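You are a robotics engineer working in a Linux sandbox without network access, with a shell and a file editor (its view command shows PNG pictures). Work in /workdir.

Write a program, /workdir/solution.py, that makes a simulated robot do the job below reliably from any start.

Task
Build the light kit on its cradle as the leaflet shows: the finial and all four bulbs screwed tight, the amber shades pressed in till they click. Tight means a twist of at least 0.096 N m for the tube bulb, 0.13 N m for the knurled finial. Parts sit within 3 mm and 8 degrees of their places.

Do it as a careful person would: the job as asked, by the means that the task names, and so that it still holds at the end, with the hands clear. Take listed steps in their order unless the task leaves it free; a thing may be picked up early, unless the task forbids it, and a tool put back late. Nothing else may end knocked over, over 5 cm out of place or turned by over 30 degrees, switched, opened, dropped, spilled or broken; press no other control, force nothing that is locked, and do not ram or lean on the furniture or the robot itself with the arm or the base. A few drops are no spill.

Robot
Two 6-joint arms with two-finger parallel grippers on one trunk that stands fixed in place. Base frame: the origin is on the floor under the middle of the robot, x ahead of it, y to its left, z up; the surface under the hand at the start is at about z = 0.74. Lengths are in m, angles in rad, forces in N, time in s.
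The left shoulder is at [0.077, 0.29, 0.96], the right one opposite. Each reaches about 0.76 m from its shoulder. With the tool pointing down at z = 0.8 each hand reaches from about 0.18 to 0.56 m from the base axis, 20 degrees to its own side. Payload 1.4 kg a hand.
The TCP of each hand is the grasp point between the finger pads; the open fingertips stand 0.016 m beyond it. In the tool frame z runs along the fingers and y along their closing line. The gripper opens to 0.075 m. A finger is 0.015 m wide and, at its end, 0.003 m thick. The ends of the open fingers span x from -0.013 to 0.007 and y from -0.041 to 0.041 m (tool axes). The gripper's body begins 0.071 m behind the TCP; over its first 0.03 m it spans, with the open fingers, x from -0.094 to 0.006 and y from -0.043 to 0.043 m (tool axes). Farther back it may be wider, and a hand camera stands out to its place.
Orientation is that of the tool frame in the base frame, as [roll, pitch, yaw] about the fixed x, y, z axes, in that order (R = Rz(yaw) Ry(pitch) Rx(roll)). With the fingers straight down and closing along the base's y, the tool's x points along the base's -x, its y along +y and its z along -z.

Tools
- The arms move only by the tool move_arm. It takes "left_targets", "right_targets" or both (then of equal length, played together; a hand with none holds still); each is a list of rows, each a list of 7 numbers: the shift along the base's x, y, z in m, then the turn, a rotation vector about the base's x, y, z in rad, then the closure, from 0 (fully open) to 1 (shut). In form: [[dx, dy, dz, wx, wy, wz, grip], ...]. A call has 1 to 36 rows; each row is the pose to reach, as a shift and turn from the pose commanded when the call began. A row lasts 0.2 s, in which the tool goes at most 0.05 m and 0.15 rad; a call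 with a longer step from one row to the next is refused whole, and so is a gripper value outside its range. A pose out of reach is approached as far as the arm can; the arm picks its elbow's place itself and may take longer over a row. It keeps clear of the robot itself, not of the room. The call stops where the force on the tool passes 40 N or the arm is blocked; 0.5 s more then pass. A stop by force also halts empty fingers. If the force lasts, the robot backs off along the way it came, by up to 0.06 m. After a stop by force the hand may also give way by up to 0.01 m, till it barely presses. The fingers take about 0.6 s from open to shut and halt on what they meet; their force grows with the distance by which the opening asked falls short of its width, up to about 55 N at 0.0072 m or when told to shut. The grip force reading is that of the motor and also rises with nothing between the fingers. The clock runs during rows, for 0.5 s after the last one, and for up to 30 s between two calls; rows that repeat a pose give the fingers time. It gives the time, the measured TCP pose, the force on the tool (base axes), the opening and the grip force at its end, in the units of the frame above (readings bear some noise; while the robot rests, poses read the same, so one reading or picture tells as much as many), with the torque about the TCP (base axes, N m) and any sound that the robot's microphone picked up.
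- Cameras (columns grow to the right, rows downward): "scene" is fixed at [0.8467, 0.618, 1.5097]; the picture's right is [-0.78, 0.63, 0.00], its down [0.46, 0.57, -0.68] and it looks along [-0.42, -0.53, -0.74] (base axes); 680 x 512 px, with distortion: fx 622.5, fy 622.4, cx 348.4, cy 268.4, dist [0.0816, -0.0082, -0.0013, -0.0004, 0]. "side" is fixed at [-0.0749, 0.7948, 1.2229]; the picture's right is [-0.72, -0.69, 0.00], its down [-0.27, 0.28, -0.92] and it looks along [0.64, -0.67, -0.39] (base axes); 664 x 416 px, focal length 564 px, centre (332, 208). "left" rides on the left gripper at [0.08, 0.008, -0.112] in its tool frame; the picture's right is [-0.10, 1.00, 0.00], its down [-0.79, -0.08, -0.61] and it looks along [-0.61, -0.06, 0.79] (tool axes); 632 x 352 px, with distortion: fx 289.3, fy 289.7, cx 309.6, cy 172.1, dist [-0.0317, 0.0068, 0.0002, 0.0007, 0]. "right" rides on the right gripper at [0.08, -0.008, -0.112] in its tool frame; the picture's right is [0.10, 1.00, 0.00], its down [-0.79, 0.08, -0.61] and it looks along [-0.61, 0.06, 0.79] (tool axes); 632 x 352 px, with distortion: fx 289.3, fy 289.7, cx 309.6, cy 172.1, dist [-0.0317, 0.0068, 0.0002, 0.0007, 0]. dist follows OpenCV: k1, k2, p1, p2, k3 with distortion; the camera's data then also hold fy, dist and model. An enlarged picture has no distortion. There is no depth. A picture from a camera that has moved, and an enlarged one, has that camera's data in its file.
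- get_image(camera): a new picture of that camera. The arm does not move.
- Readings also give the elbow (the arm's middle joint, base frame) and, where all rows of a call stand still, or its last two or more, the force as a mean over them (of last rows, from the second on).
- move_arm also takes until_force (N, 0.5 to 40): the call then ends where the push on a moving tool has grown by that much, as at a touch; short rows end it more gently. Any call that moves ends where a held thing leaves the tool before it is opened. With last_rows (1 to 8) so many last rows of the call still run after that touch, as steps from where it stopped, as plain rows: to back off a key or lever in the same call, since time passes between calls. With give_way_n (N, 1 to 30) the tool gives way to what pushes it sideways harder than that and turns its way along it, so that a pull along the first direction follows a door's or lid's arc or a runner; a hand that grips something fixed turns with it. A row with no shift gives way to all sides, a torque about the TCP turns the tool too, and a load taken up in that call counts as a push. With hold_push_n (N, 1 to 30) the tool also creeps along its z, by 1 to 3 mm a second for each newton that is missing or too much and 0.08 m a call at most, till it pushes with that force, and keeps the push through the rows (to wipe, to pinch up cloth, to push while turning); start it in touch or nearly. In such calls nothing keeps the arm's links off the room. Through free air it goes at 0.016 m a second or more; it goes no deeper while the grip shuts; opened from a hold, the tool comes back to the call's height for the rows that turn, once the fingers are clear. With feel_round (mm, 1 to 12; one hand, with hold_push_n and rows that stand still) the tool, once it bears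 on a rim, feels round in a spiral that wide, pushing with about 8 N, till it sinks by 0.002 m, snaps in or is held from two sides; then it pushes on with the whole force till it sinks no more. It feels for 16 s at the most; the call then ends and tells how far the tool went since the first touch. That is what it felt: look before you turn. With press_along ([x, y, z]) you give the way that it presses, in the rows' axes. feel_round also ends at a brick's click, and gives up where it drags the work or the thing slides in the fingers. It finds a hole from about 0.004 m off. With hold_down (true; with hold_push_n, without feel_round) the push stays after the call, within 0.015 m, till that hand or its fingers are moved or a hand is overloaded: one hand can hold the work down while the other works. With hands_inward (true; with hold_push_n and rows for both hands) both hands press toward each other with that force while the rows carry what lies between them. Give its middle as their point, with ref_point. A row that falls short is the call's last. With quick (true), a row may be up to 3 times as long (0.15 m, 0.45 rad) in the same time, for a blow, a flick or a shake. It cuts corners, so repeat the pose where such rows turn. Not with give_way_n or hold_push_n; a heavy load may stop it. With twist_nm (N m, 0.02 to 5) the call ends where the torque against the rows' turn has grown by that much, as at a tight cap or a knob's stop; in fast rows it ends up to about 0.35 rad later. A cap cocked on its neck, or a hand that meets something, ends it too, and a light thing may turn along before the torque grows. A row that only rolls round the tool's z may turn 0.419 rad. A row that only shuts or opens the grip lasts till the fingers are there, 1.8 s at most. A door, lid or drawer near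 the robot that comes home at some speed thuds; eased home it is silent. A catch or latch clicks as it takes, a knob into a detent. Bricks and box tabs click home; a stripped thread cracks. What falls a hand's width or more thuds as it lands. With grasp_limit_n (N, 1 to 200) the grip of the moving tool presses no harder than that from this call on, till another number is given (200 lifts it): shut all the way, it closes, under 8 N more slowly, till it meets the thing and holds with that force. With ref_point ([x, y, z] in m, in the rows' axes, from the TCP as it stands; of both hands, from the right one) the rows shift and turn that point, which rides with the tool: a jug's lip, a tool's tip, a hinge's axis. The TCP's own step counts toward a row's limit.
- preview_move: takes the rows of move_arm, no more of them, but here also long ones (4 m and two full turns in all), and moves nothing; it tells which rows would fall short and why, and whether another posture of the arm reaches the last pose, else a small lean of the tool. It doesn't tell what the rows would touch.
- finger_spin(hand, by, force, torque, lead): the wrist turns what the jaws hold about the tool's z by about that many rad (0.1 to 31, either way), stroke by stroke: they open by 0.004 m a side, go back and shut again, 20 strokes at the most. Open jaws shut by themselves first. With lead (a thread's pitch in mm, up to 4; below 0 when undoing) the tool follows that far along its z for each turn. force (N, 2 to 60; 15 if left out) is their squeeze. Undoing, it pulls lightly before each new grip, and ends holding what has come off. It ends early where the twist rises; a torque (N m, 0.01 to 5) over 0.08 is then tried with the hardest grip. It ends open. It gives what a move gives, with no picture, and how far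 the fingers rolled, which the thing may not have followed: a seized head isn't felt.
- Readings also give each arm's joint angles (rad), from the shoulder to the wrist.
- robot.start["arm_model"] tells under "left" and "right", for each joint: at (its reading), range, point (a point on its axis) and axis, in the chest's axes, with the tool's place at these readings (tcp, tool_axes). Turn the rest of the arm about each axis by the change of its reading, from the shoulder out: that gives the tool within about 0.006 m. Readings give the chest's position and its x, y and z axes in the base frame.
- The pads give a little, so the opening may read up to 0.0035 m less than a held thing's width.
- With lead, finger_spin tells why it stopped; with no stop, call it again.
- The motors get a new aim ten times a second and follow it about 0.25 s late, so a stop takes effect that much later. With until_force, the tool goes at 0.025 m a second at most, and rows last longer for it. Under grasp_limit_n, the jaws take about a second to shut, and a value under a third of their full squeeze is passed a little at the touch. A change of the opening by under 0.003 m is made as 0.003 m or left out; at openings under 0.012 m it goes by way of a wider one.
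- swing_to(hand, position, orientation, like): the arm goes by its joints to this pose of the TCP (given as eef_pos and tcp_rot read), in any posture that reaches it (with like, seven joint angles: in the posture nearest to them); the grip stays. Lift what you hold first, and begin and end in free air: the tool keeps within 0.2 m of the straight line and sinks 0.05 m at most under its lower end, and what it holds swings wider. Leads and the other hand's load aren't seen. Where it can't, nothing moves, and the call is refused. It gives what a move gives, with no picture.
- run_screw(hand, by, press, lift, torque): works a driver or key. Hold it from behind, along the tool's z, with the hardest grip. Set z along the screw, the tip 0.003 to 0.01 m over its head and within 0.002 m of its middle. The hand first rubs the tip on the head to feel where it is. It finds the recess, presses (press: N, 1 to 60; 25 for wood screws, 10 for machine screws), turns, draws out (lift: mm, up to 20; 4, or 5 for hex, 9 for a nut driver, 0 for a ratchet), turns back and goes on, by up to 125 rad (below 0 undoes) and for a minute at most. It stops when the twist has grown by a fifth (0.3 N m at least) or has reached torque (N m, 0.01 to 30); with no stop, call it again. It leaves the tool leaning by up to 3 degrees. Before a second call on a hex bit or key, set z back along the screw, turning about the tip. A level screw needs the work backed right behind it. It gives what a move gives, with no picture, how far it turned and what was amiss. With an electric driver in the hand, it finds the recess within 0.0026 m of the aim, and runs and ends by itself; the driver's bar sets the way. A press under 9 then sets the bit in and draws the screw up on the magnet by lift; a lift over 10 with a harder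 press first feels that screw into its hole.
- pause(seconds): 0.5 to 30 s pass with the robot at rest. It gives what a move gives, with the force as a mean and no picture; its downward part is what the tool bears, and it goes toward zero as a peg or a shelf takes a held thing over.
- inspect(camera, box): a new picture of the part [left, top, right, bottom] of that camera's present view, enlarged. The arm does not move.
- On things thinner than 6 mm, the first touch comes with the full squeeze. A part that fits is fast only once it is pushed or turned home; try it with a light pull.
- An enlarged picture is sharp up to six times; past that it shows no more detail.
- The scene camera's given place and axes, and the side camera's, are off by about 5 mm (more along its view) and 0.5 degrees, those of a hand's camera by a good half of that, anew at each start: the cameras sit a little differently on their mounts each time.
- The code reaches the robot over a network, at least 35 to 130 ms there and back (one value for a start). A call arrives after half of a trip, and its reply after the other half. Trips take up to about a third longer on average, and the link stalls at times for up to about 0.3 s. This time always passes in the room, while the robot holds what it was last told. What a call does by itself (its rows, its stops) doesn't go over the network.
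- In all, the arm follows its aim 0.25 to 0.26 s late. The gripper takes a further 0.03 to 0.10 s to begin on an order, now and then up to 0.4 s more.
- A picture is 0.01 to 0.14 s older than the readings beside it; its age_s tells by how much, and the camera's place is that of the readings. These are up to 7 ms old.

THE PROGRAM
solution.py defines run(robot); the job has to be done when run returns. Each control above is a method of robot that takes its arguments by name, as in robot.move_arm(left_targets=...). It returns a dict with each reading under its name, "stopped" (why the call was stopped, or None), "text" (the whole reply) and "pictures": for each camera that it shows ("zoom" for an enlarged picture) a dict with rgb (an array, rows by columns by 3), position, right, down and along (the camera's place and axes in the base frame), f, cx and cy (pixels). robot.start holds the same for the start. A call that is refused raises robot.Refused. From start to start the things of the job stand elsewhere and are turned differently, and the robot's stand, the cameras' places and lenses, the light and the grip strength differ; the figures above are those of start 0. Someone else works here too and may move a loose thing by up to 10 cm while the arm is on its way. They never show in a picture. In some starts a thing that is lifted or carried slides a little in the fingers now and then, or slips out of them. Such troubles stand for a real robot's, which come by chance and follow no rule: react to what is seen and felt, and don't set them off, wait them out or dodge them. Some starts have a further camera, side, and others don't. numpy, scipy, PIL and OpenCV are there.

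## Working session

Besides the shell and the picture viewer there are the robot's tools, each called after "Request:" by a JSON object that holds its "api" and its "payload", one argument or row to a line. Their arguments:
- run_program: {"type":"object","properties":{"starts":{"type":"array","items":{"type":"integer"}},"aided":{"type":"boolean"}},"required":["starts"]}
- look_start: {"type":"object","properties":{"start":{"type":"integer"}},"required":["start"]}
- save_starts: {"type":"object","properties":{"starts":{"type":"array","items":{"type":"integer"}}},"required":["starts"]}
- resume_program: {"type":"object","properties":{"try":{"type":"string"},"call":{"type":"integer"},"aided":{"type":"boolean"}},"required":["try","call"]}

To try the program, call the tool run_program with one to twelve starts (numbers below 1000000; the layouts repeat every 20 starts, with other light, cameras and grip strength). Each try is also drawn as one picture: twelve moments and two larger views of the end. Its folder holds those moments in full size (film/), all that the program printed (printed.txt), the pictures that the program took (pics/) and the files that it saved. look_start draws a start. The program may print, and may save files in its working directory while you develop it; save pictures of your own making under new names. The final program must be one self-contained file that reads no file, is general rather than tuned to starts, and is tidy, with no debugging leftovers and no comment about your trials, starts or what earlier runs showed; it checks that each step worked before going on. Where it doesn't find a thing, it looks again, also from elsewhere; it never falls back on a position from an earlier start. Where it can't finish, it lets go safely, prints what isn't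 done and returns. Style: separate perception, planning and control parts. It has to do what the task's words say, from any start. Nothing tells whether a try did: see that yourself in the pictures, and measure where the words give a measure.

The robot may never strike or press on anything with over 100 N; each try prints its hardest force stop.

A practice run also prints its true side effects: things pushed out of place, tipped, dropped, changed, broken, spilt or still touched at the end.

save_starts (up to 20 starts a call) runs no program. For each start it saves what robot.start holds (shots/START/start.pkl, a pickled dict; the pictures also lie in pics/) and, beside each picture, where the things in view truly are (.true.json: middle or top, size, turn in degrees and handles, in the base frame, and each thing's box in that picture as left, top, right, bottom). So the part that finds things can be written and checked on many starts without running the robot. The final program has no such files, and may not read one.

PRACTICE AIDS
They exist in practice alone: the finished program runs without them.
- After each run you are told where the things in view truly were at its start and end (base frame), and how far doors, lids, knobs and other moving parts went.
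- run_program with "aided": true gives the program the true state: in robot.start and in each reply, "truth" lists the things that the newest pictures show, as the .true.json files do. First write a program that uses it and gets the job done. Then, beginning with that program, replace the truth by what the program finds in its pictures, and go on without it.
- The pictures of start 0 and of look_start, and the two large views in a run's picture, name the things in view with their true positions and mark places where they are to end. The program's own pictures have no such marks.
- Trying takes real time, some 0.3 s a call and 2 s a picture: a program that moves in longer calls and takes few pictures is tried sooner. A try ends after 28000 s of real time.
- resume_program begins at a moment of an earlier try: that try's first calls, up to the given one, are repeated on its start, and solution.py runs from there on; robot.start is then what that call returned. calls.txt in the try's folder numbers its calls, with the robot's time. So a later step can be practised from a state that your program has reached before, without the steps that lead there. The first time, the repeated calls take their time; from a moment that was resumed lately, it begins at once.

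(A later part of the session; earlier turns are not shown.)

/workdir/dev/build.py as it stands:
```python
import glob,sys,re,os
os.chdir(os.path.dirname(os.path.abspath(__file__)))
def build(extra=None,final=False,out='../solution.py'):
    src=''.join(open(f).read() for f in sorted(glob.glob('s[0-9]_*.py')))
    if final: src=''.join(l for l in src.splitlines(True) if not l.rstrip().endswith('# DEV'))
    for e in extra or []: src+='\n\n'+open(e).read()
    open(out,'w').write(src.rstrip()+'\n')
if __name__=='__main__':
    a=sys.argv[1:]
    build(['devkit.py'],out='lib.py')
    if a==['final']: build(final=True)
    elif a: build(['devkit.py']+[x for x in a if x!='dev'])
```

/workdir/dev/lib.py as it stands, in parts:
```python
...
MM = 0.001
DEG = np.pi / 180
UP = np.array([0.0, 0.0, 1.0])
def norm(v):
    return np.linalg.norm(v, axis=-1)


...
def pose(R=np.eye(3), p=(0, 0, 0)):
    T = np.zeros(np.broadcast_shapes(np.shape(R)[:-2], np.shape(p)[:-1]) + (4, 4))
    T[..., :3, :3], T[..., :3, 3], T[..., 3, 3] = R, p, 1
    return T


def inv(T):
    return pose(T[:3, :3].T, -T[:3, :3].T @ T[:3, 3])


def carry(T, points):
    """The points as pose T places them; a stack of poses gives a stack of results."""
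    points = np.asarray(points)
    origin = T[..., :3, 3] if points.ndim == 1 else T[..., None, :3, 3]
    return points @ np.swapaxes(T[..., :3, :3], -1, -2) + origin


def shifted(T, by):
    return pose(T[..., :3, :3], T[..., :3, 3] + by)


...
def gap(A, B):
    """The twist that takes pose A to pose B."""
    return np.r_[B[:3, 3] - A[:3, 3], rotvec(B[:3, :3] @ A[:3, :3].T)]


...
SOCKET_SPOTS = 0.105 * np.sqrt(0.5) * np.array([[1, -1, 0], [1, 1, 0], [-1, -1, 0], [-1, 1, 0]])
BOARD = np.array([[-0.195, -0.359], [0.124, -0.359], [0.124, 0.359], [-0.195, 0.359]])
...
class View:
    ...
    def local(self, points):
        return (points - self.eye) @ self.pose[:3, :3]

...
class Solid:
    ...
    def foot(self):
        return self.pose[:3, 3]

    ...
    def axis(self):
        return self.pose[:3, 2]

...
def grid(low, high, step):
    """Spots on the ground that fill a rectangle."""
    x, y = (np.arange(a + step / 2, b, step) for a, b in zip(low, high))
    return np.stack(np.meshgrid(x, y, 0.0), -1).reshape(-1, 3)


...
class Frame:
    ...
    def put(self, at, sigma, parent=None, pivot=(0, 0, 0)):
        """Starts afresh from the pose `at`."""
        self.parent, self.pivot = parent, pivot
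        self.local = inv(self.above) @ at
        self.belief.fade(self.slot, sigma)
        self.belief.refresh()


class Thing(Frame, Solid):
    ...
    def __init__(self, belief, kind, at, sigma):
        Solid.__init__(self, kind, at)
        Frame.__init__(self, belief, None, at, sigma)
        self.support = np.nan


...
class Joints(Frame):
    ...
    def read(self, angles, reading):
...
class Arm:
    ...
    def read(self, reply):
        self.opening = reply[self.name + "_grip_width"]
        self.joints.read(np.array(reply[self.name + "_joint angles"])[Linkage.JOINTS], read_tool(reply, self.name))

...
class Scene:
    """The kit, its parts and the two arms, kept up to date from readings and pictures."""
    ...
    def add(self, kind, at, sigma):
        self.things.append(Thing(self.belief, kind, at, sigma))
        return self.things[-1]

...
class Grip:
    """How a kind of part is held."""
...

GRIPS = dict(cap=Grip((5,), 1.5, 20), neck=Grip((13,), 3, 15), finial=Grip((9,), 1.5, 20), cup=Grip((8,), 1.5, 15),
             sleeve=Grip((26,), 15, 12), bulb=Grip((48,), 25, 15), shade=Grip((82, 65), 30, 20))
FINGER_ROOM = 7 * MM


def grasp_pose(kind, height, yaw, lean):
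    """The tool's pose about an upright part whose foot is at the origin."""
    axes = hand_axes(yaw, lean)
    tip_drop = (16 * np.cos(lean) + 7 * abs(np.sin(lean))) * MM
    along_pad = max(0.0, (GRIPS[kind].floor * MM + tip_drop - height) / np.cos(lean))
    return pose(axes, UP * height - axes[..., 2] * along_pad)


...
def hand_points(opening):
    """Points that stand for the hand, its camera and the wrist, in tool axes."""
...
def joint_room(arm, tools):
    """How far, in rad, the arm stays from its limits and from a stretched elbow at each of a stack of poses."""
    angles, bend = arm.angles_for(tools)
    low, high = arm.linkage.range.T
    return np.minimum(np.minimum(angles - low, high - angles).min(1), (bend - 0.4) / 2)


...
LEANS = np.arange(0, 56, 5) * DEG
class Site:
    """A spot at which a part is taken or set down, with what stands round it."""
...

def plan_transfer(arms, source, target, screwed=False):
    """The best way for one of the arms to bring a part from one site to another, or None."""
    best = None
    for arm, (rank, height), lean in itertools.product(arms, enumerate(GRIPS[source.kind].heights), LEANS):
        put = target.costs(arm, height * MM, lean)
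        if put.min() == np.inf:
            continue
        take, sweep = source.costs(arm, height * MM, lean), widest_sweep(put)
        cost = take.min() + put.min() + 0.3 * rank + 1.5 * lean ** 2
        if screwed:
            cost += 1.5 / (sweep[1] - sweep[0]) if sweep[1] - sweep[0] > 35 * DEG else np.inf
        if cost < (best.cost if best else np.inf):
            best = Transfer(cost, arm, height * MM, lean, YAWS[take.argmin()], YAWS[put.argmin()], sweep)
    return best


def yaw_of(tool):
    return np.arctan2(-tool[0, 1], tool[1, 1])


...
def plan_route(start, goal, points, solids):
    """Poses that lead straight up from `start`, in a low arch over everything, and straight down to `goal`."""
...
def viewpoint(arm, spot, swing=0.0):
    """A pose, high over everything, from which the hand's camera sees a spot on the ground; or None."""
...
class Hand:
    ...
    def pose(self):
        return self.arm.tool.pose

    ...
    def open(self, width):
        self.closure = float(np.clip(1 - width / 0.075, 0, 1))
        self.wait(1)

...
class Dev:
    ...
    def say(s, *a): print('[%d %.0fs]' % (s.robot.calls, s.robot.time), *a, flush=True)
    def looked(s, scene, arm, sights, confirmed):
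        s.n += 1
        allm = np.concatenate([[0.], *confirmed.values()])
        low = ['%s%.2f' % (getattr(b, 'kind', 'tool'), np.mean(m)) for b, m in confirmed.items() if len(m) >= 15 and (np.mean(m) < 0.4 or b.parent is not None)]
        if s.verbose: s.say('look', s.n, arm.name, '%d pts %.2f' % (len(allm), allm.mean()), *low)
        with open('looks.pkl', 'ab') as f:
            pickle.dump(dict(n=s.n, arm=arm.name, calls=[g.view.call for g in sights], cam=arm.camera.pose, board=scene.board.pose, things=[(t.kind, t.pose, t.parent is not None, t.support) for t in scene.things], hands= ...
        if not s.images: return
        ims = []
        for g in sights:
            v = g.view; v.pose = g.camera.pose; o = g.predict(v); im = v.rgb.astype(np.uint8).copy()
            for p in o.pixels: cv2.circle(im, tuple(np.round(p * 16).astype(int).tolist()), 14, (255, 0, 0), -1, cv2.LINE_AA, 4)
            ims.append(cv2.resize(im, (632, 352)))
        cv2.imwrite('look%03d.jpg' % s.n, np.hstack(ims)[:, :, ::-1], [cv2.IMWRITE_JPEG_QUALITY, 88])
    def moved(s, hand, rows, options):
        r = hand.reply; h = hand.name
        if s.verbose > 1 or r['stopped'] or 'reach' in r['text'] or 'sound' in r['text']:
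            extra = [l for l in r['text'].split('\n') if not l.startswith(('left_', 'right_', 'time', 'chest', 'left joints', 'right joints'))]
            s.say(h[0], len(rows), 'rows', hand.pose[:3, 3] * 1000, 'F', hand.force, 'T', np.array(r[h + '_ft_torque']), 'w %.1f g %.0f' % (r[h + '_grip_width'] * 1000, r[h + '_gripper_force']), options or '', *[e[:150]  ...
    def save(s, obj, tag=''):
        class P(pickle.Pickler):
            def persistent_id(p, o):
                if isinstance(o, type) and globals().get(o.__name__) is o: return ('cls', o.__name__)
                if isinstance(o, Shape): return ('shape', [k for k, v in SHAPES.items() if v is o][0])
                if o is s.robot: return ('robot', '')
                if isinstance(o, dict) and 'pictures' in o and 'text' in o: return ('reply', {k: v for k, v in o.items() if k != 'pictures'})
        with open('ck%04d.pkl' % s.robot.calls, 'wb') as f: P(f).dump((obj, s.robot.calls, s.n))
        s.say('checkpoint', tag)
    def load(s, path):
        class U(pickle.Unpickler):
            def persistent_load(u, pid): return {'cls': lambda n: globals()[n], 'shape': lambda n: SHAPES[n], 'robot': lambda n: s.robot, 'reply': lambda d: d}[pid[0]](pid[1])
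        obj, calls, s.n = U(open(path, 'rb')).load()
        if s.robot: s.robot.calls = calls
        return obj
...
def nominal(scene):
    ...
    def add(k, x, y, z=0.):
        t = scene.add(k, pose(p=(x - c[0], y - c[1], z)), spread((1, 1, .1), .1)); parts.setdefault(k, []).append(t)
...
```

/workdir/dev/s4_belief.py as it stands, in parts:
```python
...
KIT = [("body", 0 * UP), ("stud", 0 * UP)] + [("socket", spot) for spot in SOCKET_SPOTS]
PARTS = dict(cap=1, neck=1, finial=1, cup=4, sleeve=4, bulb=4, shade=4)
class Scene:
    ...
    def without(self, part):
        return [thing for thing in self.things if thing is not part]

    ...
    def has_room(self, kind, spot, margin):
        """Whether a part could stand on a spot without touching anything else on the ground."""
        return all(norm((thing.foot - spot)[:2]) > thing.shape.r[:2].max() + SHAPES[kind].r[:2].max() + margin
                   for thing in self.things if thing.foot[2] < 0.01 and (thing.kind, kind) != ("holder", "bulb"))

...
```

```bash
cd /workdir/dev; python3 - <<'EOF'
p='s5_plan.py'; s=open(p).read()
s=s.replace('''GRIPS = dict(cap=Grip((5,), 1.5, 20), neck=Grip((13,), 3, 15), finial=Grip((9,), 1.5, 20), cup=Grip((8,), 1.5, 15),
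             sleeve=Grip((26,), 15, 12), bulb=Grip((48,), 25, 15), shade=Grip((82, 65), 30, 20))
FINGER_ROOM = 7 * MM
''','''GRIPS = dict(cap=Grip((5,), 1.5, 20), neck=Grip((13,), 3, 18), finial=Grip((9,), 1.5, 60), cup=Grip((8,), 1.5, 18),
             sleeve=Grip((24,), 12, 15), bulb=Grip((46,), 25, 20), shade=Grip((78, 65), 30, 45))
FINGER_ROOM = 7 * MM
THREADS = dict(finial=(1.33 * MM, 0.13), bulb=(2.55 * MM, 0.096))     # pitch, and the twist in N m that is tight


@dataclass
class Place:
    """Where a part belongs."""
    name: str
    kind: str
    foot: np.ndarray        # of the part when it is home
    rest: float             # height at which its foot comes to rest, before it is screwed or pressed home
    entries: np.ndarray     # heights at which its foot has to go over or into something
    part: Thing = None      # the part that sits there

    def at(self, height):
        return np.r_[self.foot[:2], height]


def leaflet():
    """The places in the order in which they are filled; far sockets first, since the hand reaches over the near ones."""
    centre = {"": 0 * UP}
    sockets = dict(zip(("far right ", "far left ", "near right ", "near left "), SOCKET_SPOTS))
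    return [Place(name + kind, kind, spot + UP * home * MM, rest * MM, np.array(entries) * MM)
            for kind, spots, home, rest, entries in (
                ("cap", centre, 52, 52, [97.5]), ("neck", centre, 66, 66, [97.5]), ("finial", centre, 88, 95.5, [97.5]),
                ("cup", sockets, 46, 46, [83.8]), ("sleeve", sockets, 48.2, 48.2, [83.8]),
                ("bulb", sockets, 69, 76.2, [83.8]), ("shade", sockets, 48, 49.2, [146, 59]))
            for name, spot in spots.items()]
''')
s=s.replace('''def plan_transfer(arms, source, target, screwed=False):
    """The best way for one of the arms to bring a part from one site to another, or None."""
    best = None
    for arm, (rank, height), lean in itertools.product(arms, enumerate(GRIPS[source.kind].heights), LEANS):
''','''def plan_transfer(arm, source, target, screwed=False):
    """The best way for an arm to bring a part from one site to another, or None."""
    best = None
    for (rank, height), lean in itertools.product(enumerate(GRIPS[source.kind].heights), LEANS):
''')
s=s.replace('''def yaw_of(tool):''','''def standing_site(scene, part):
    return Site(part.kind, part.foot, 0.06, scene.without(part))


def plan_supply(scene, place, active):
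    """Which loose part to bring where next to fill a place: the part, the place it goes to, and the transfer.

    If no arm can bring one all the way, a part goes to a spot on the board from which the other arm can.
    """
    parts = [thing for thing in scene.things if thing.kind == place.kind and not thing.mounted]
    parts = [part for part in parts if norm((part.foot - place.foot)[:2]) < 0.03] or parts
    screwed, others = place.kind in THREADS, scene.without(parts[0]) if len(parts) == 1 else scene.things
    target = Site(place.kind, place.at(place.rest), place.entries[0] - place.rest + 0.02, others)
    sources = {part: standing_site(scene, part) for part in parts}
    options = []
    for part, arm in itertools.product(parts, scene.arms.values()):
        if plan := plan_transfer(arm, sources[part], target, screwed):
            options.append((plan.cost + 0.3 * (arm is not active) - 3 * norm(part.foot - arm.shoulder), part, plan))
    if options:
        _, part, plan = min(options, key=lambda option: option[0])
        return part, place, plan
    midway = np.mean([arm.shoulder for arm in scene.arms.values()], 0) + (0.35, 0, 0)
    spots = [spot for spot in grid(BOARD.min(0) + 0.03, BOARD.max(0) - 0.03, 0.015) if scene.has_room(place.kind, spot, 0.016)]
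    for spot in sorted(spots, key=lambda s: norm(s - midway))[:60]:
        between_site = Site(place.kind, spot, 0.06, scene.things)
        for part, (first, second) in itertools.product(parts, itertools.permutations(scene.arms.values())):
            onward = plan_transfer(second, between_site, target, screwed)
            if onward and (plan := plan_transfer(first, sources[part], between_site)):
                options.append((plan.cost + onward.cost, part, plan, spot))
        if len(options) >= 8:
            break
    if not options:
        return None
    _, part, plan, spot = min(options, key=lambda option: option[0])
    return part, Place("spot on the board", place.kind, spot, 0.0, np.zeros(1)), plan


def yaw_of(tool):''')
open(p,'w').write(s)
p='s4_belief.py'; s=open(p).read()
s=s.replace("        self.support = np.nan\n","        self.support, self.mounted = np.nan, False\n")
open(p,'w').write(s)
p='devkit.py'; s=open(p).read()
s=s.replace('''    def save(s, obj''','''    def sought(s, part, scores, slight, motions):
        if scores.max() > 1.2 * scores[slight].max() + 0.04: s.say('JUMP', part.kind, '%.2f>%.2f' % (scores.max(), scores[slight].max()), gap(part.pose, motions[scores.argmax()] @ part.pose) * 1000)
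    def confirmed(s, view, guess, shifts, scores):
        s.say('confirm', guess.kind, '%.2f %.2f' % (s.coarse, scores.max()), (guess.foot + shifts[scores.argmax(), :3, 3]) * 1000)
    def tell(s, tag, part):
        s.say(tag, part.kind, (part.foot * 1000).round(1), 'tilt', (part.axis[:2] / DEG).round(1), 'sup %.2f' % part.support)
    def save(s, obj''')
s=s.replace("'sound' in r['text']","'heard' in r")
s=s.replace("if s.verbose: s.say('look'","if s.verbose and (low or s.verbose > 1): s.say('look'")
s=s.replace("(np.mean(m) < 0.4 or b.parent is not None)]","np.mean(m) < 0.25 and getattr(b, 'kind', '') in PARTS and not b.mounted]")
open(p,'w').write(s)
EOF
python3 build.py; cat > dry.py <<'EOF'
from lib import *
import time
class R: pass
for st in map(int,sys.argv[1:]):
    r=R(); r.start=pickle.load(open(f'../shots/{st}/start.pkl','rb'))
    sc=Scene(r); sc.base.put(pose(p=(-.523,-.16,-.749)),Scene.FIXED)
    for k,p in KIT: sc.add(k,pose(p=p),Scene.FIXED)
    nominal(sc); active=sc.arms['left']; cur={n:viewpoint(a,np.array([-.05,0,0])) for n,a in sc.arms.items()}
    def route(arm,goal,part=None,local=None):
        pts=hand_points(.075)
        if part: pts=np.vstack([pts,carry(local@inv(part.pose),part.points)])
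        rt=plan_route(cur[arm.name],goal,pts,sc.without(part)); cur[arm.name]=goal
        return '%.2f/%d'%(joint_room(arm,rt).min(),rt[:,2,3].max()*1000)
    for place in leaflet():
        while True:
            t=time.time(); part,goal,p=plan_supply(sc,place,active); active=p.arm; k=part.kind
            g=grasp_pose(k,p.height,p.take_yaw,p.lean); a=route(p.arm,shifted(g,part.foot+UP*(part.shape.height-p.height+.035)))
            cur[p.arm.name]=shifted(g,part.foot+UP*.04); yaw=p.sweep[1] if k in THREADS else p.put_yaw
            b=route(p.arm,shifted(grasp_pose(k,p.height,yaw,p.lean),goal.at(goal.entries[0]+.015)),part,inv(g))
            cur[p.arm.name]=shifted(grasp_pose(k,p.height,yaw,p.lean),goal.foot+UP*.03)
            print('%-18s'%goal.name,p.arm.name,(part.foot[:2]*1000).round(),'c%.2f'%p.cost,p.height,(np.array([p.lean,p.take_yaw,p.put_yaw,*p.sweep])/DEG).round(),a,b,'%.1fs'%(time.time()-t),end=' ')
            part.put(pose(p=goal.foot),Scene.FIXED)
            if goal is place:
                part.mounted=True
                if k in THREADS or k=='shade':
                    s=Site(k,part.foot,.035,sc.without(part)); w=plan_transfer(p.arm,s,s,k in THREADS); print('work',w.height,(np.array([w.lean,w.put_yaw,*w.sweep])/DEG).round(),end='')
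                print(); break
            print(goal.foot)
EOF
python3 dry.py 0
```

```text
cap                left [-140.    0.] c0.18 0.005 [  20.  -25.  -15. -105.   70.] 0.15/210 0.31/141 0.3s 
neck               left [-140.   68.] c0.18 0.013000000000000001 [  20.  -10.  -15. -105.   70.] 0.35/126 0.29/142 0.2s 
finial             left [-140.  -68.] c0.78 0.009000000000000001 [  25.  -35.  -15. -105.   70.] 0.33/132 0.09/141 0.3s work 0.009000000000000001 [  20.  -15. -100.   70.]
far right cup      left [ -20. -180.] c1.12 0.008 [ 35.  -5. -20. -60. -15.] 0.10/136 0.23/127 0.3s 
far left cup       left [ -20. -270.] c1.92 0.008 [ 45. -90.  20.  15.  35.] 0.12/125 0.12/126 0.2s 
near right cup     right [  70. -270.] c0.48 0.008 [30. 20. 45.  0. 95.] 0.17/210 0.25/127 0.3s 
spot on the board  right [  70. -180.] c0.80 0.008 [ 40.  35.  25. -40.  25.] 0.26/126 0.28/127 1.6s [-0.16 -0.08  0.  ]
near left cup      left [-158.  -81.] c0.19 0.008 [  20.  -30.  -10. -115.   95.] 0.48/160 0.58/127 0.2s 
far right sleeve   left [-110.  310.] c0.73 0.024 [ 40.  25. -20. -65. -15.] 0.61/130 0.29/160 0.3s 
far left sleeve    left [-110.  252.] c0.41 0.024 [ 30.  20.  -5. -55.  40.] 0.32/160 0.25/154 0.3s 
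near right sleeve  left [-110.  136.] c0.19 0.024 [  20.   10.  -30. -135.   80.] 0.29/142 0.43/138 0.4s 
near left sleeve   left [-110.  194.] c0.21 0.024 [  20.  -10.  -10. -115.  100.] 0.45/126 0.57/138 0.2s 
far right bulb     left [-110. -314.] c1.96 0.046 [ 45. -15. -20. -70.  25.] 0.28/126 0.11/154 0.3s work 0.046 [ 40. -20. -60.  20.]
far left bulb      left [-110. -251.] c1.39 0.046 [ 35. -55.  -5. -60.  45.] 0.13/175 0.10/175 0.3s work 0.046 [ 35.  -5. -60.  45.]
near right bulb    left [-110. -188.] c0.49 0.046 [  15.  -45.  -30. -140.   80.] 0.12/164 0.14/154 0.5s work 0.046 [  10.  -30. -140.   85.]
near left bulb     left [-110. -125.] c0.52 0.046 [   5.  -75.  -10. -125.  105.] 0.12/187 0.07/216 0.3s work 0.046 [   0.  -10. -125.  105.]
far right shade    left [-25. 270.] c1.15 0.078 [ 50.  10. -20. -60. -20.] 0.13/145 0.27/248 0.4s work 0.078 [ 40. -25. -60. -20.]
far left shade     left [ 70. 270.] c0.94 0.078 [ 40.  15. -20. -45. -20.] 0.37/188 0.21/248 0.4s work 0.078 [ 35. -20. -55. -15.]
near right shade   left [-25. 175.] c0.29 0.078 [ 25.   5. -30. -95.  40.] 0.32/190 0.30/248 0.4s work 0.078 [  15.  -30. -140.   80.]
near left shade    left [ 70. 175.] c0.64 0.078 [ 35. -25. -10. -90.  65.] 0.27/190 0.33/248 0.3s work 0.078 [   0.  -10. -125.  105.]
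```

```bash
cd /workdir && ls dev && wc -l dev/s*.py && cat dev/s1_base.py dev/s2_models.py
```

```text
ba.py
build.py
devkit.py
dry.py
err.py
exp1.py
exp_common.py
fing.py
fing0.py
geo.py
kin.py
lib.py
pnp.py
s1_base.py
s2_models.py
s3_vision.py
s4_belief.py
s5_plan.py
s6_control.py
show.py
sv.py
t.py
util.py
  105 dev/s1_base.py
  170 dev/s2_models.py
  327 dev/s3_vision.py
  433 dev/s4_belief.py
  262 dev/s5_plan.py
  131 dev/s6_control.py
    3 dev/show.py
   12 dev/sv.py
 1443 total
"""Builds the four-lamp light kit on its cradle.

Order of the leaflet: centre cap, neck, finial, shade cups, sleeves, bulbs, shades.

The file has these parts: geometry, models of the things, perception, planning,
control, and the job itself. Lengths are in m and angles in rad, unless a name
or a docstring says mm or degrees. A pose is a 4 x 4 matrix.
"""
import functools
import itertools
from dataclasses import dataclass

import cv2
import numpy as np
from scipy.linalg import block_diag
from scipy.spatial import ConvexHull
from scipy.spatial.transform import Rotation

# ============================================================================
# Geometry
# ============================================================================

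MM = 0.001
DEG = np.pi / 180
UP = np.array([0.0, 0.0, 1.0])


def norm(v):
    return np.linalg.norm(v, axis=-1)


def unit(v):
    return v / np.maximum(norm(v), 1e-12)[..., None]


def turn(rotvec):
    return Rotation.from_rotvec(rotvec).as_matrix()


def rotvec(R):
    return Rotation.from_matrix(R).as_rotvec()


def pose(R=np.eye(3), p=(0, 0, 0)):
    T = np.zeros(np.broadcast_shapes(np.shape(R)[:-2], np.shape(p)[:-1]) + (4, 4))
    T[..., :3, :3], T[..., :3, 3], T[..., 3, 3] = R, p, 1
    return T


def inv(T):
    return pose(T[:3, :3].T, -T[:3, :3].T @ T[:3, 3])


def carry(T, points):
    """The points as pose T places them; a stack of poses gives a stack of results."""
    points = np.asarray(points)
    origin = T[..., :3, 3] if points.ndim == 1 else T[..., None, :3, 3]
    return points @ np.swapaxes(T[..., :3, :3], -1, -2) + origin


def shifted(T, by):
    return pose(T[..., :3, :3], T[..., :3, 3] + by)


def moved(T, twist):
    """T shifted by twist[:3] and turned about its own origin by twist[3:]."""
    return pose(turn(twist[3:]) @ T[:3, :3], T[:3, 3] + twist[:3])


def gap(A, B):
    """The twist that takes pose A to pose B."""
    return np.r_[B[:3, 3] - A[:3, 3], rotvec(B[:3, :3] @ A[:3, :3].T)]


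def hinge(point, by):
    """The motion that turns about a point by a rotation vector."""
    R = turn(by)
    return pose(R, point - R @ point)


def between(a, b):
    """The shortest rotation vector that takes direction a to direction b."""
    axis = np.cross(a, b)
    return unit(axis) * np.arctan2(norm(axis), a @ b)


def angle_about(axis, a, b):
    """The angle by which direction a has to turn about an axis to face like b."""
    return np.arctan2((axis * np.cross(a, b)).sum(-1), (a * b).sum(-1) - (a * axis).sum(-1) * (b * axis).sum(-1))


def twist_map(R, origin):
    """Turns a twist about `origin`, given in the axes R, into one about the world's origin."""
    return np.block([[R, np.cross(origin, R.T).T], [np.zeros((3, 3)), R]])


def nearest_rotation(M):
    u, _, vt = np.linalg.svd(M)
    return u @ vt


def hand_axes(yaw, lean):
    """Tool axes with a level closing line; the fingers lean from straight down toward yaw."""
    return turn(np.multiply.outer(yaw, UP)) @ turn([0, -lean, 0]) @ np.diag([-1.0, 1.0, -1.0])


# ============================================================================
# Models of the things
# ============================================================================

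COLOURS = {name: np.array(rgb, float) for name, rgb in dict(
    cream=(235, 230, 185), white=(240, 240, 228), black=(50, 50, 45), brass=(225, 175, 65),
    wood=(165, 115, 60), amber=(200, 125, 40), board=(62, 86, 115), table=(235, 208, 145),
    hole=(70, 65, 45), grey=(170, 165, 145), rim=(330, 260, 90)).items()}


class Shape:
    """A solid of revolution about z.

    Each row is (radius, height, colour) in mm; the rows go from below up the
    outside, and a row's colour holds until the next row.
    """

    def __init__(self, *rows, clear=False, rounded=False):
        self.clear, self.rounded = clear, rounded
        self.paint = np.array([COLOURS[row[2]] for row in rows[:-1]])
        self.set_profile(np.array([row[:2] for row in rows], float) * MM)

    def set_profile(self, profile):
        self.r, self.z = profile.T
        step = np.diff(profile, axis=0)
        self.normal = unit(step[:, ::-1] * (1, -1))
        self.rise = np.where(np.abs(step[:, 1]) < 1e-5, 1e-5, step[:, 1])
        self.slope = step[:, 0] / self.rise
        self.radius, self.height = self.r.max(), self.z.max()
        before, after = np.roll(self.normal, 1, axis=0), self.normal
        self.crease = ((before * after).sum(1) < np.cos(36 * DEG)) & (not self.rounded) | \
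                      (np.roll(self.paint, 1, axis=0) != self.paint).any(1)

    def contour(self, eye, spacing):
        """Points and tangents of the outline and the creases, as seen from the point eye."""
        far, bearing = np.hypot(*eye[:2]), np.arctan2(eye[1], eye[0])
        out = []
        for i, (nr, nz) in enumerate(self.normal):
            r, z = self.r[i], self.z[i]
            if r > MM:
                count = max(10, int(2 * np.pi * r / spacing))
                a = np.arange(count) * 2 * np.pi / count
                seen = [n[0] * (far * np.cos(a) - r) + n[1] * (eye[2] - z) > 0 for n in self.normal[[i - 1, i]]]
                a = a[seen[0] | seen[1] if self.crease[i] else seen[0] ^ seen[1]] + bearing
                c, s = np.cos(a), np.sin(a)
                out.append(np.c_[r * c, r * s, z + 0 * a, -s, c, 0 * a, i + 0 * a])
            grazing = (r - nz * (eye[2] - z) / nr) / far if nr > 0.05 else 2
            if abs(grazing) < 1:
                dr, dz = self.r[i + 1] - r, self.z[i + 1] - z
                count = max(1, round(np.hypot(dr, dz) / spacing))
                f = (np.arange(count) + 0.5) / count
                for a in bearing + np.arccos(grazing) * np.array([-1, 1]):
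                    way = np.array([dr * np.cos(a), dr * np.sin(a), dz])
                    points = (r * np.cos(a), r * np.sin(a), z) + f[:, None] * way
                    out.append(np.c_[points, np.tile(unit(way), (count, 1)), i + f])
        out = np.vstack(out)
        self.last = out[:, 6]  # DEV
        return out[:, :3], out[:, 3:6]

    def crossings(self, eye, rays):
        """Distance at which each ray enters through each band of the profile (inf: it doesn't)."""
        r_eye = self.r[:-1] + self.slope * (eye[2] - self.z[:-1])
        widen = rays[:, 2:] * self.slope
        a = (rays[:, :2] ** 2).sum(1)[:, None] - widen ** 2
        b = (rays[:, :2] @ eye[:2])[:, None] - r_eye * widen
        disc = b * b - a * (eye[:2] @ eye[:2] - r_eye ** 2)
        t = (-b - np.sign(self.rise) * np.sqrt(np.abs(disc))) / a
        share = (eye[2] + t * rays[:, 2:] - self.z[:-1]) / self.rise
        return np.where((disc > 0) & (share >= 0) & (share <= 1) & (t > 0), t, np.inf)


SHAPES = dict(
    cap=Shape((4.5, 0, "cream"), (28, 0, "grey"), (28, 8, "cream"), (23, 12.3, "cream"), (12, 13.8, "cream"),
              (4.5, 14, "hole"), (4.5, 0, None)),
    neck=Shape((4.5, 0, "black"), (9, 0, "black"), (9, 22, "black"), (4.5, 22, "black"), (4.5, 0, None)),
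    finial=Shape((0, 0, "brass"), (9.2, 0, "brass"), (11, 2.5, "brass"), (11, 14, "brass"), (9.5, 17, "brass"),
                 (5, 20, "brass"), (6.2, 24, "brass"), (3.9, 29.1, "brass"), (0, 30.9, None), rounded=True),
    cup=Shape((10.9, 0, "brass"), (29, 0, "brass"), (29, 12.8, "brass"), (27.6, 12.8, "brass"), (27.6, 2, "brass"),
              (10.9, 2, "brass"), (10.9, 0, None)),
    sleeve=Shape((10.7, 0, "white"), (13, 0, "white"), (13, 34, "white"), (10.7, 34, "grey"), (10.7, 0, None)),
    bulb=Shape((0, 0, "grey"), (7, 0, "grey"), (7, 14, "white"), (9.6, 18.5, "white"), (14.5, 25.5, "white"),
               (16, 31.4, "white"), (16, 62.2, "white"), (14.5, 69.2, "white"), (9.2, 74.6, "white"),
               (5, 76.2, "white"), (0, 76.4, None)),
    shade=Shape((24.2, 0, "amber"), (25.3, 0, "amber"), (25.3, 11.5, "amber"), (29.4, 21.5, "amber"),
                (29.4, 100, "rim"), (26.5, 100, "amber"), (26.5, 21.5, "amber"), (24.2, 11.5, "amber"),
                (24.2, 0, None), clear=True),
    holder=Shape((7.7, 0, "wood"), (14, 0, "wood"), (14, 18, "wood"), (7.7, 18, "wood"), (7.7, 0, None)),
    body=Shape((0, 0, "cream"), (57, 0, "cream"), (57, 3.8, "cream"), (56, 5, "cream"), (56, 32, "cream"),
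               (53, 42, "cream"), (47.7, 46.5, "cream"), (42, 49.8, "cream"), (25, 51.5, "cream"), (0, 52, None)),
    stud=Shape((0, 52, "brass"), (3.9, 52, "brass"), (3.9, 95.8, "brass"), (1.7, 97.5, "brass"), (0, 97.5, None), rounded=True),
    socket=Shape((0, 0, "wood"), (12, 0, "wood"), (12, 42, "cream"), (21, 42, "grey"), (21, 46, "cream"),
                 (10, 46, "black"), (10, 81.6, "black"), (8.9, 83.8, "black"), (7.8, 83.8, "brass"),
                 (7.8, 65.5, "brass"), (0, 65.5, None)),
)

# The kit's own frame lies on the board under the stud; x points away from the board's lettering.
SOCKET_SPOTS = 0.105 * np.sqrt(0.5) * np.array([[1, -1, 0], [1, 1, 0], [-1, -1, 0], [-1, 1, 0]])
BOARD = np.array([[-0.195, -0.359], [0.124, -0.359], [0.124, 0.359], [-0.195, 0.359]])
TABLE = -9 * MM

# A finger, in tool axes, with y counted outward from its gripping face.
FINGER_BLOCKS = [np.array(block) * MM for block in (
    [(x, y, z) for x, z, thick in ((7, 16, 3), (-9, 16, 3), (7, -16, 9), (-36, -16, 9)) for y in (0, thick)],
    [(x, y, z) for x, z, thick in ((7, -16, 9), (-36, -16, 9), (7, -52, 25), (-70, -52, 25),
                                   (7, -70, 26), (-94, -70, 26)) for y in (0, thick)])]
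PALM_BLOCK = np.array(list(itertools.product((-94, 7), (-50, 50), (-101, -63)))) * MM
# Its straight edges that the hand camera sees: two ends, and a point on the finger's side of the edge.
FINGER_EDGES = np.array([[(5.6, 3.67, 10.2), (5.7, 7.82, -12.5), (0, 2, -10)],
                         [(5.9, 10.8, -19.6), (5.7, 23.5, -49.5), (0, 5, -30)],
                         [(-7.8, -0.28, 12.7), (-41.4, 1.31, -24.2), (0, 4, -20)],
                         [(6.51, 0.87, 13.7), (6.65, 2.43, 14.34), (0, 2, 0)]]) * MM


def on_finger(points, side, opening):
    return points * (1, side, 1) + (0, side * opening / 2, 0)


class Linkage:
    """The six joints of an arm, in the base frame: a swing, three parallel hinges, and two at the wrist."""
    JOINTS = [0, 1, 3, 4, 5, 6]
    WEIGHTS = (15.0, 10.0, 4.0, 8.0)    # N: upper arm, forearm, wrist, hand
    STIFFNESS = np.array([80.0, 80.0, 80.0, 10.0, 10.0, 10.0])  # N m per rad

    def __init__(self, model, chest):
        self.rest, self.range = (np.array(model[key], float)[self.JOINTS] for key in ("at", "range"))
        self.points = carry(chest, np.array(model["point"])[self.JOINTS])
        self.axes = unit(np.array(model["axis"], float)[self.JOINTS]) @ chest[:3, :3].T
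        self.home = chest @ pose(nearest_rotation(np.array(model["tool_axes"]).T), model["tcp"])
        self.wrist = self.points[5] + self.axes[5] * ((self.points[4] - self.points[5]) @ self.axes[5])

    def forward(self, angles):
        """The tool's pose, and a point and the direction of each joint's axis."""
        T, points, axes = np.eye(4), [], []
        for point, axis, angle in zip(self.points, self.axes, angles - self.rest):
            points.append(carry(T, point))
            axes.append(T[:3, :3] @ axis)
            T = T @ hinge(point, axis * angle)
        return T @ self.home, np.array(points), np.array(axes)

    def loads(self, angles):
        """The torque that the arm's own weight puts on each joint."""
        tool, p, axes = self.forward(angles)
        centres = np.array([(p[1] + p[2]) / 2, (p[2] + p[3]) / 2, p[4], carry(tool, (-0.044, 0, -0.11))])
        moments = np.cross(centres - p[:, None], -UP) * np.array(self.WEIGHTS)[:, None]
        borne = np.array([1, 2, 3, 5]) >= np.arange(6)[:, None]
        return ((moments * borne[..., None]).sum(1) * axes).sum(1)

    def torques(self, angles, force):
        """The torque that a force on the tool puts on each joint."""
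        tool, p, axes = self.forward(angles)
        return (np.cross(tool[:3, 3] - p, force) * axes).sum(1)

    def inverse(self, tools):
        """Joint angles for a stack of tool poses, and how far the elbow is bent (0: out of reach)."""
        p, a = self.points, self.axes
        motion = tools @ inv(self.home)
        swing = angle_about(a[0], self.wrist - p[0], carry(motion, self.wrist) - p[0])
        motion = hinge(p[0], -swing[:, None] * a[0]) @ motion
        finger_way = motion[:, :3, :3] @ a[5]
        pitch = angle_about(a[1], a[5], finger_way)
        tilt = turn(pitch[:, None] * a[1])
        side = angle_about(tilt @ a[4], tilt @ a[5], finger_way)
        roll = angle_about(finger_way, tilt @ a[4], motion[:, :3, :3] @ a[4])
        span = carry(motion, self.wrist) - tilt @ (self.wrist - p[3]) - p[1]
        upper, fore = p[2] - p[1], p[3] - p[2]
        bend = np.arccos(np.clip((norm(span) ** 2 - upper @ upper - fore @ fore) / (2 * norm(upper) * norm(fore)), -1, 1))
        elbow = bend - angle_about(a[1], upper, fore)
        lift = angle_about(a[1], upper + turn(elbow[:, None] * a[1]) @ fore, span)
        return self.rest + np.c_[swing, lift, elbow, pitch - lift - elbow, side, roll], bend
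```

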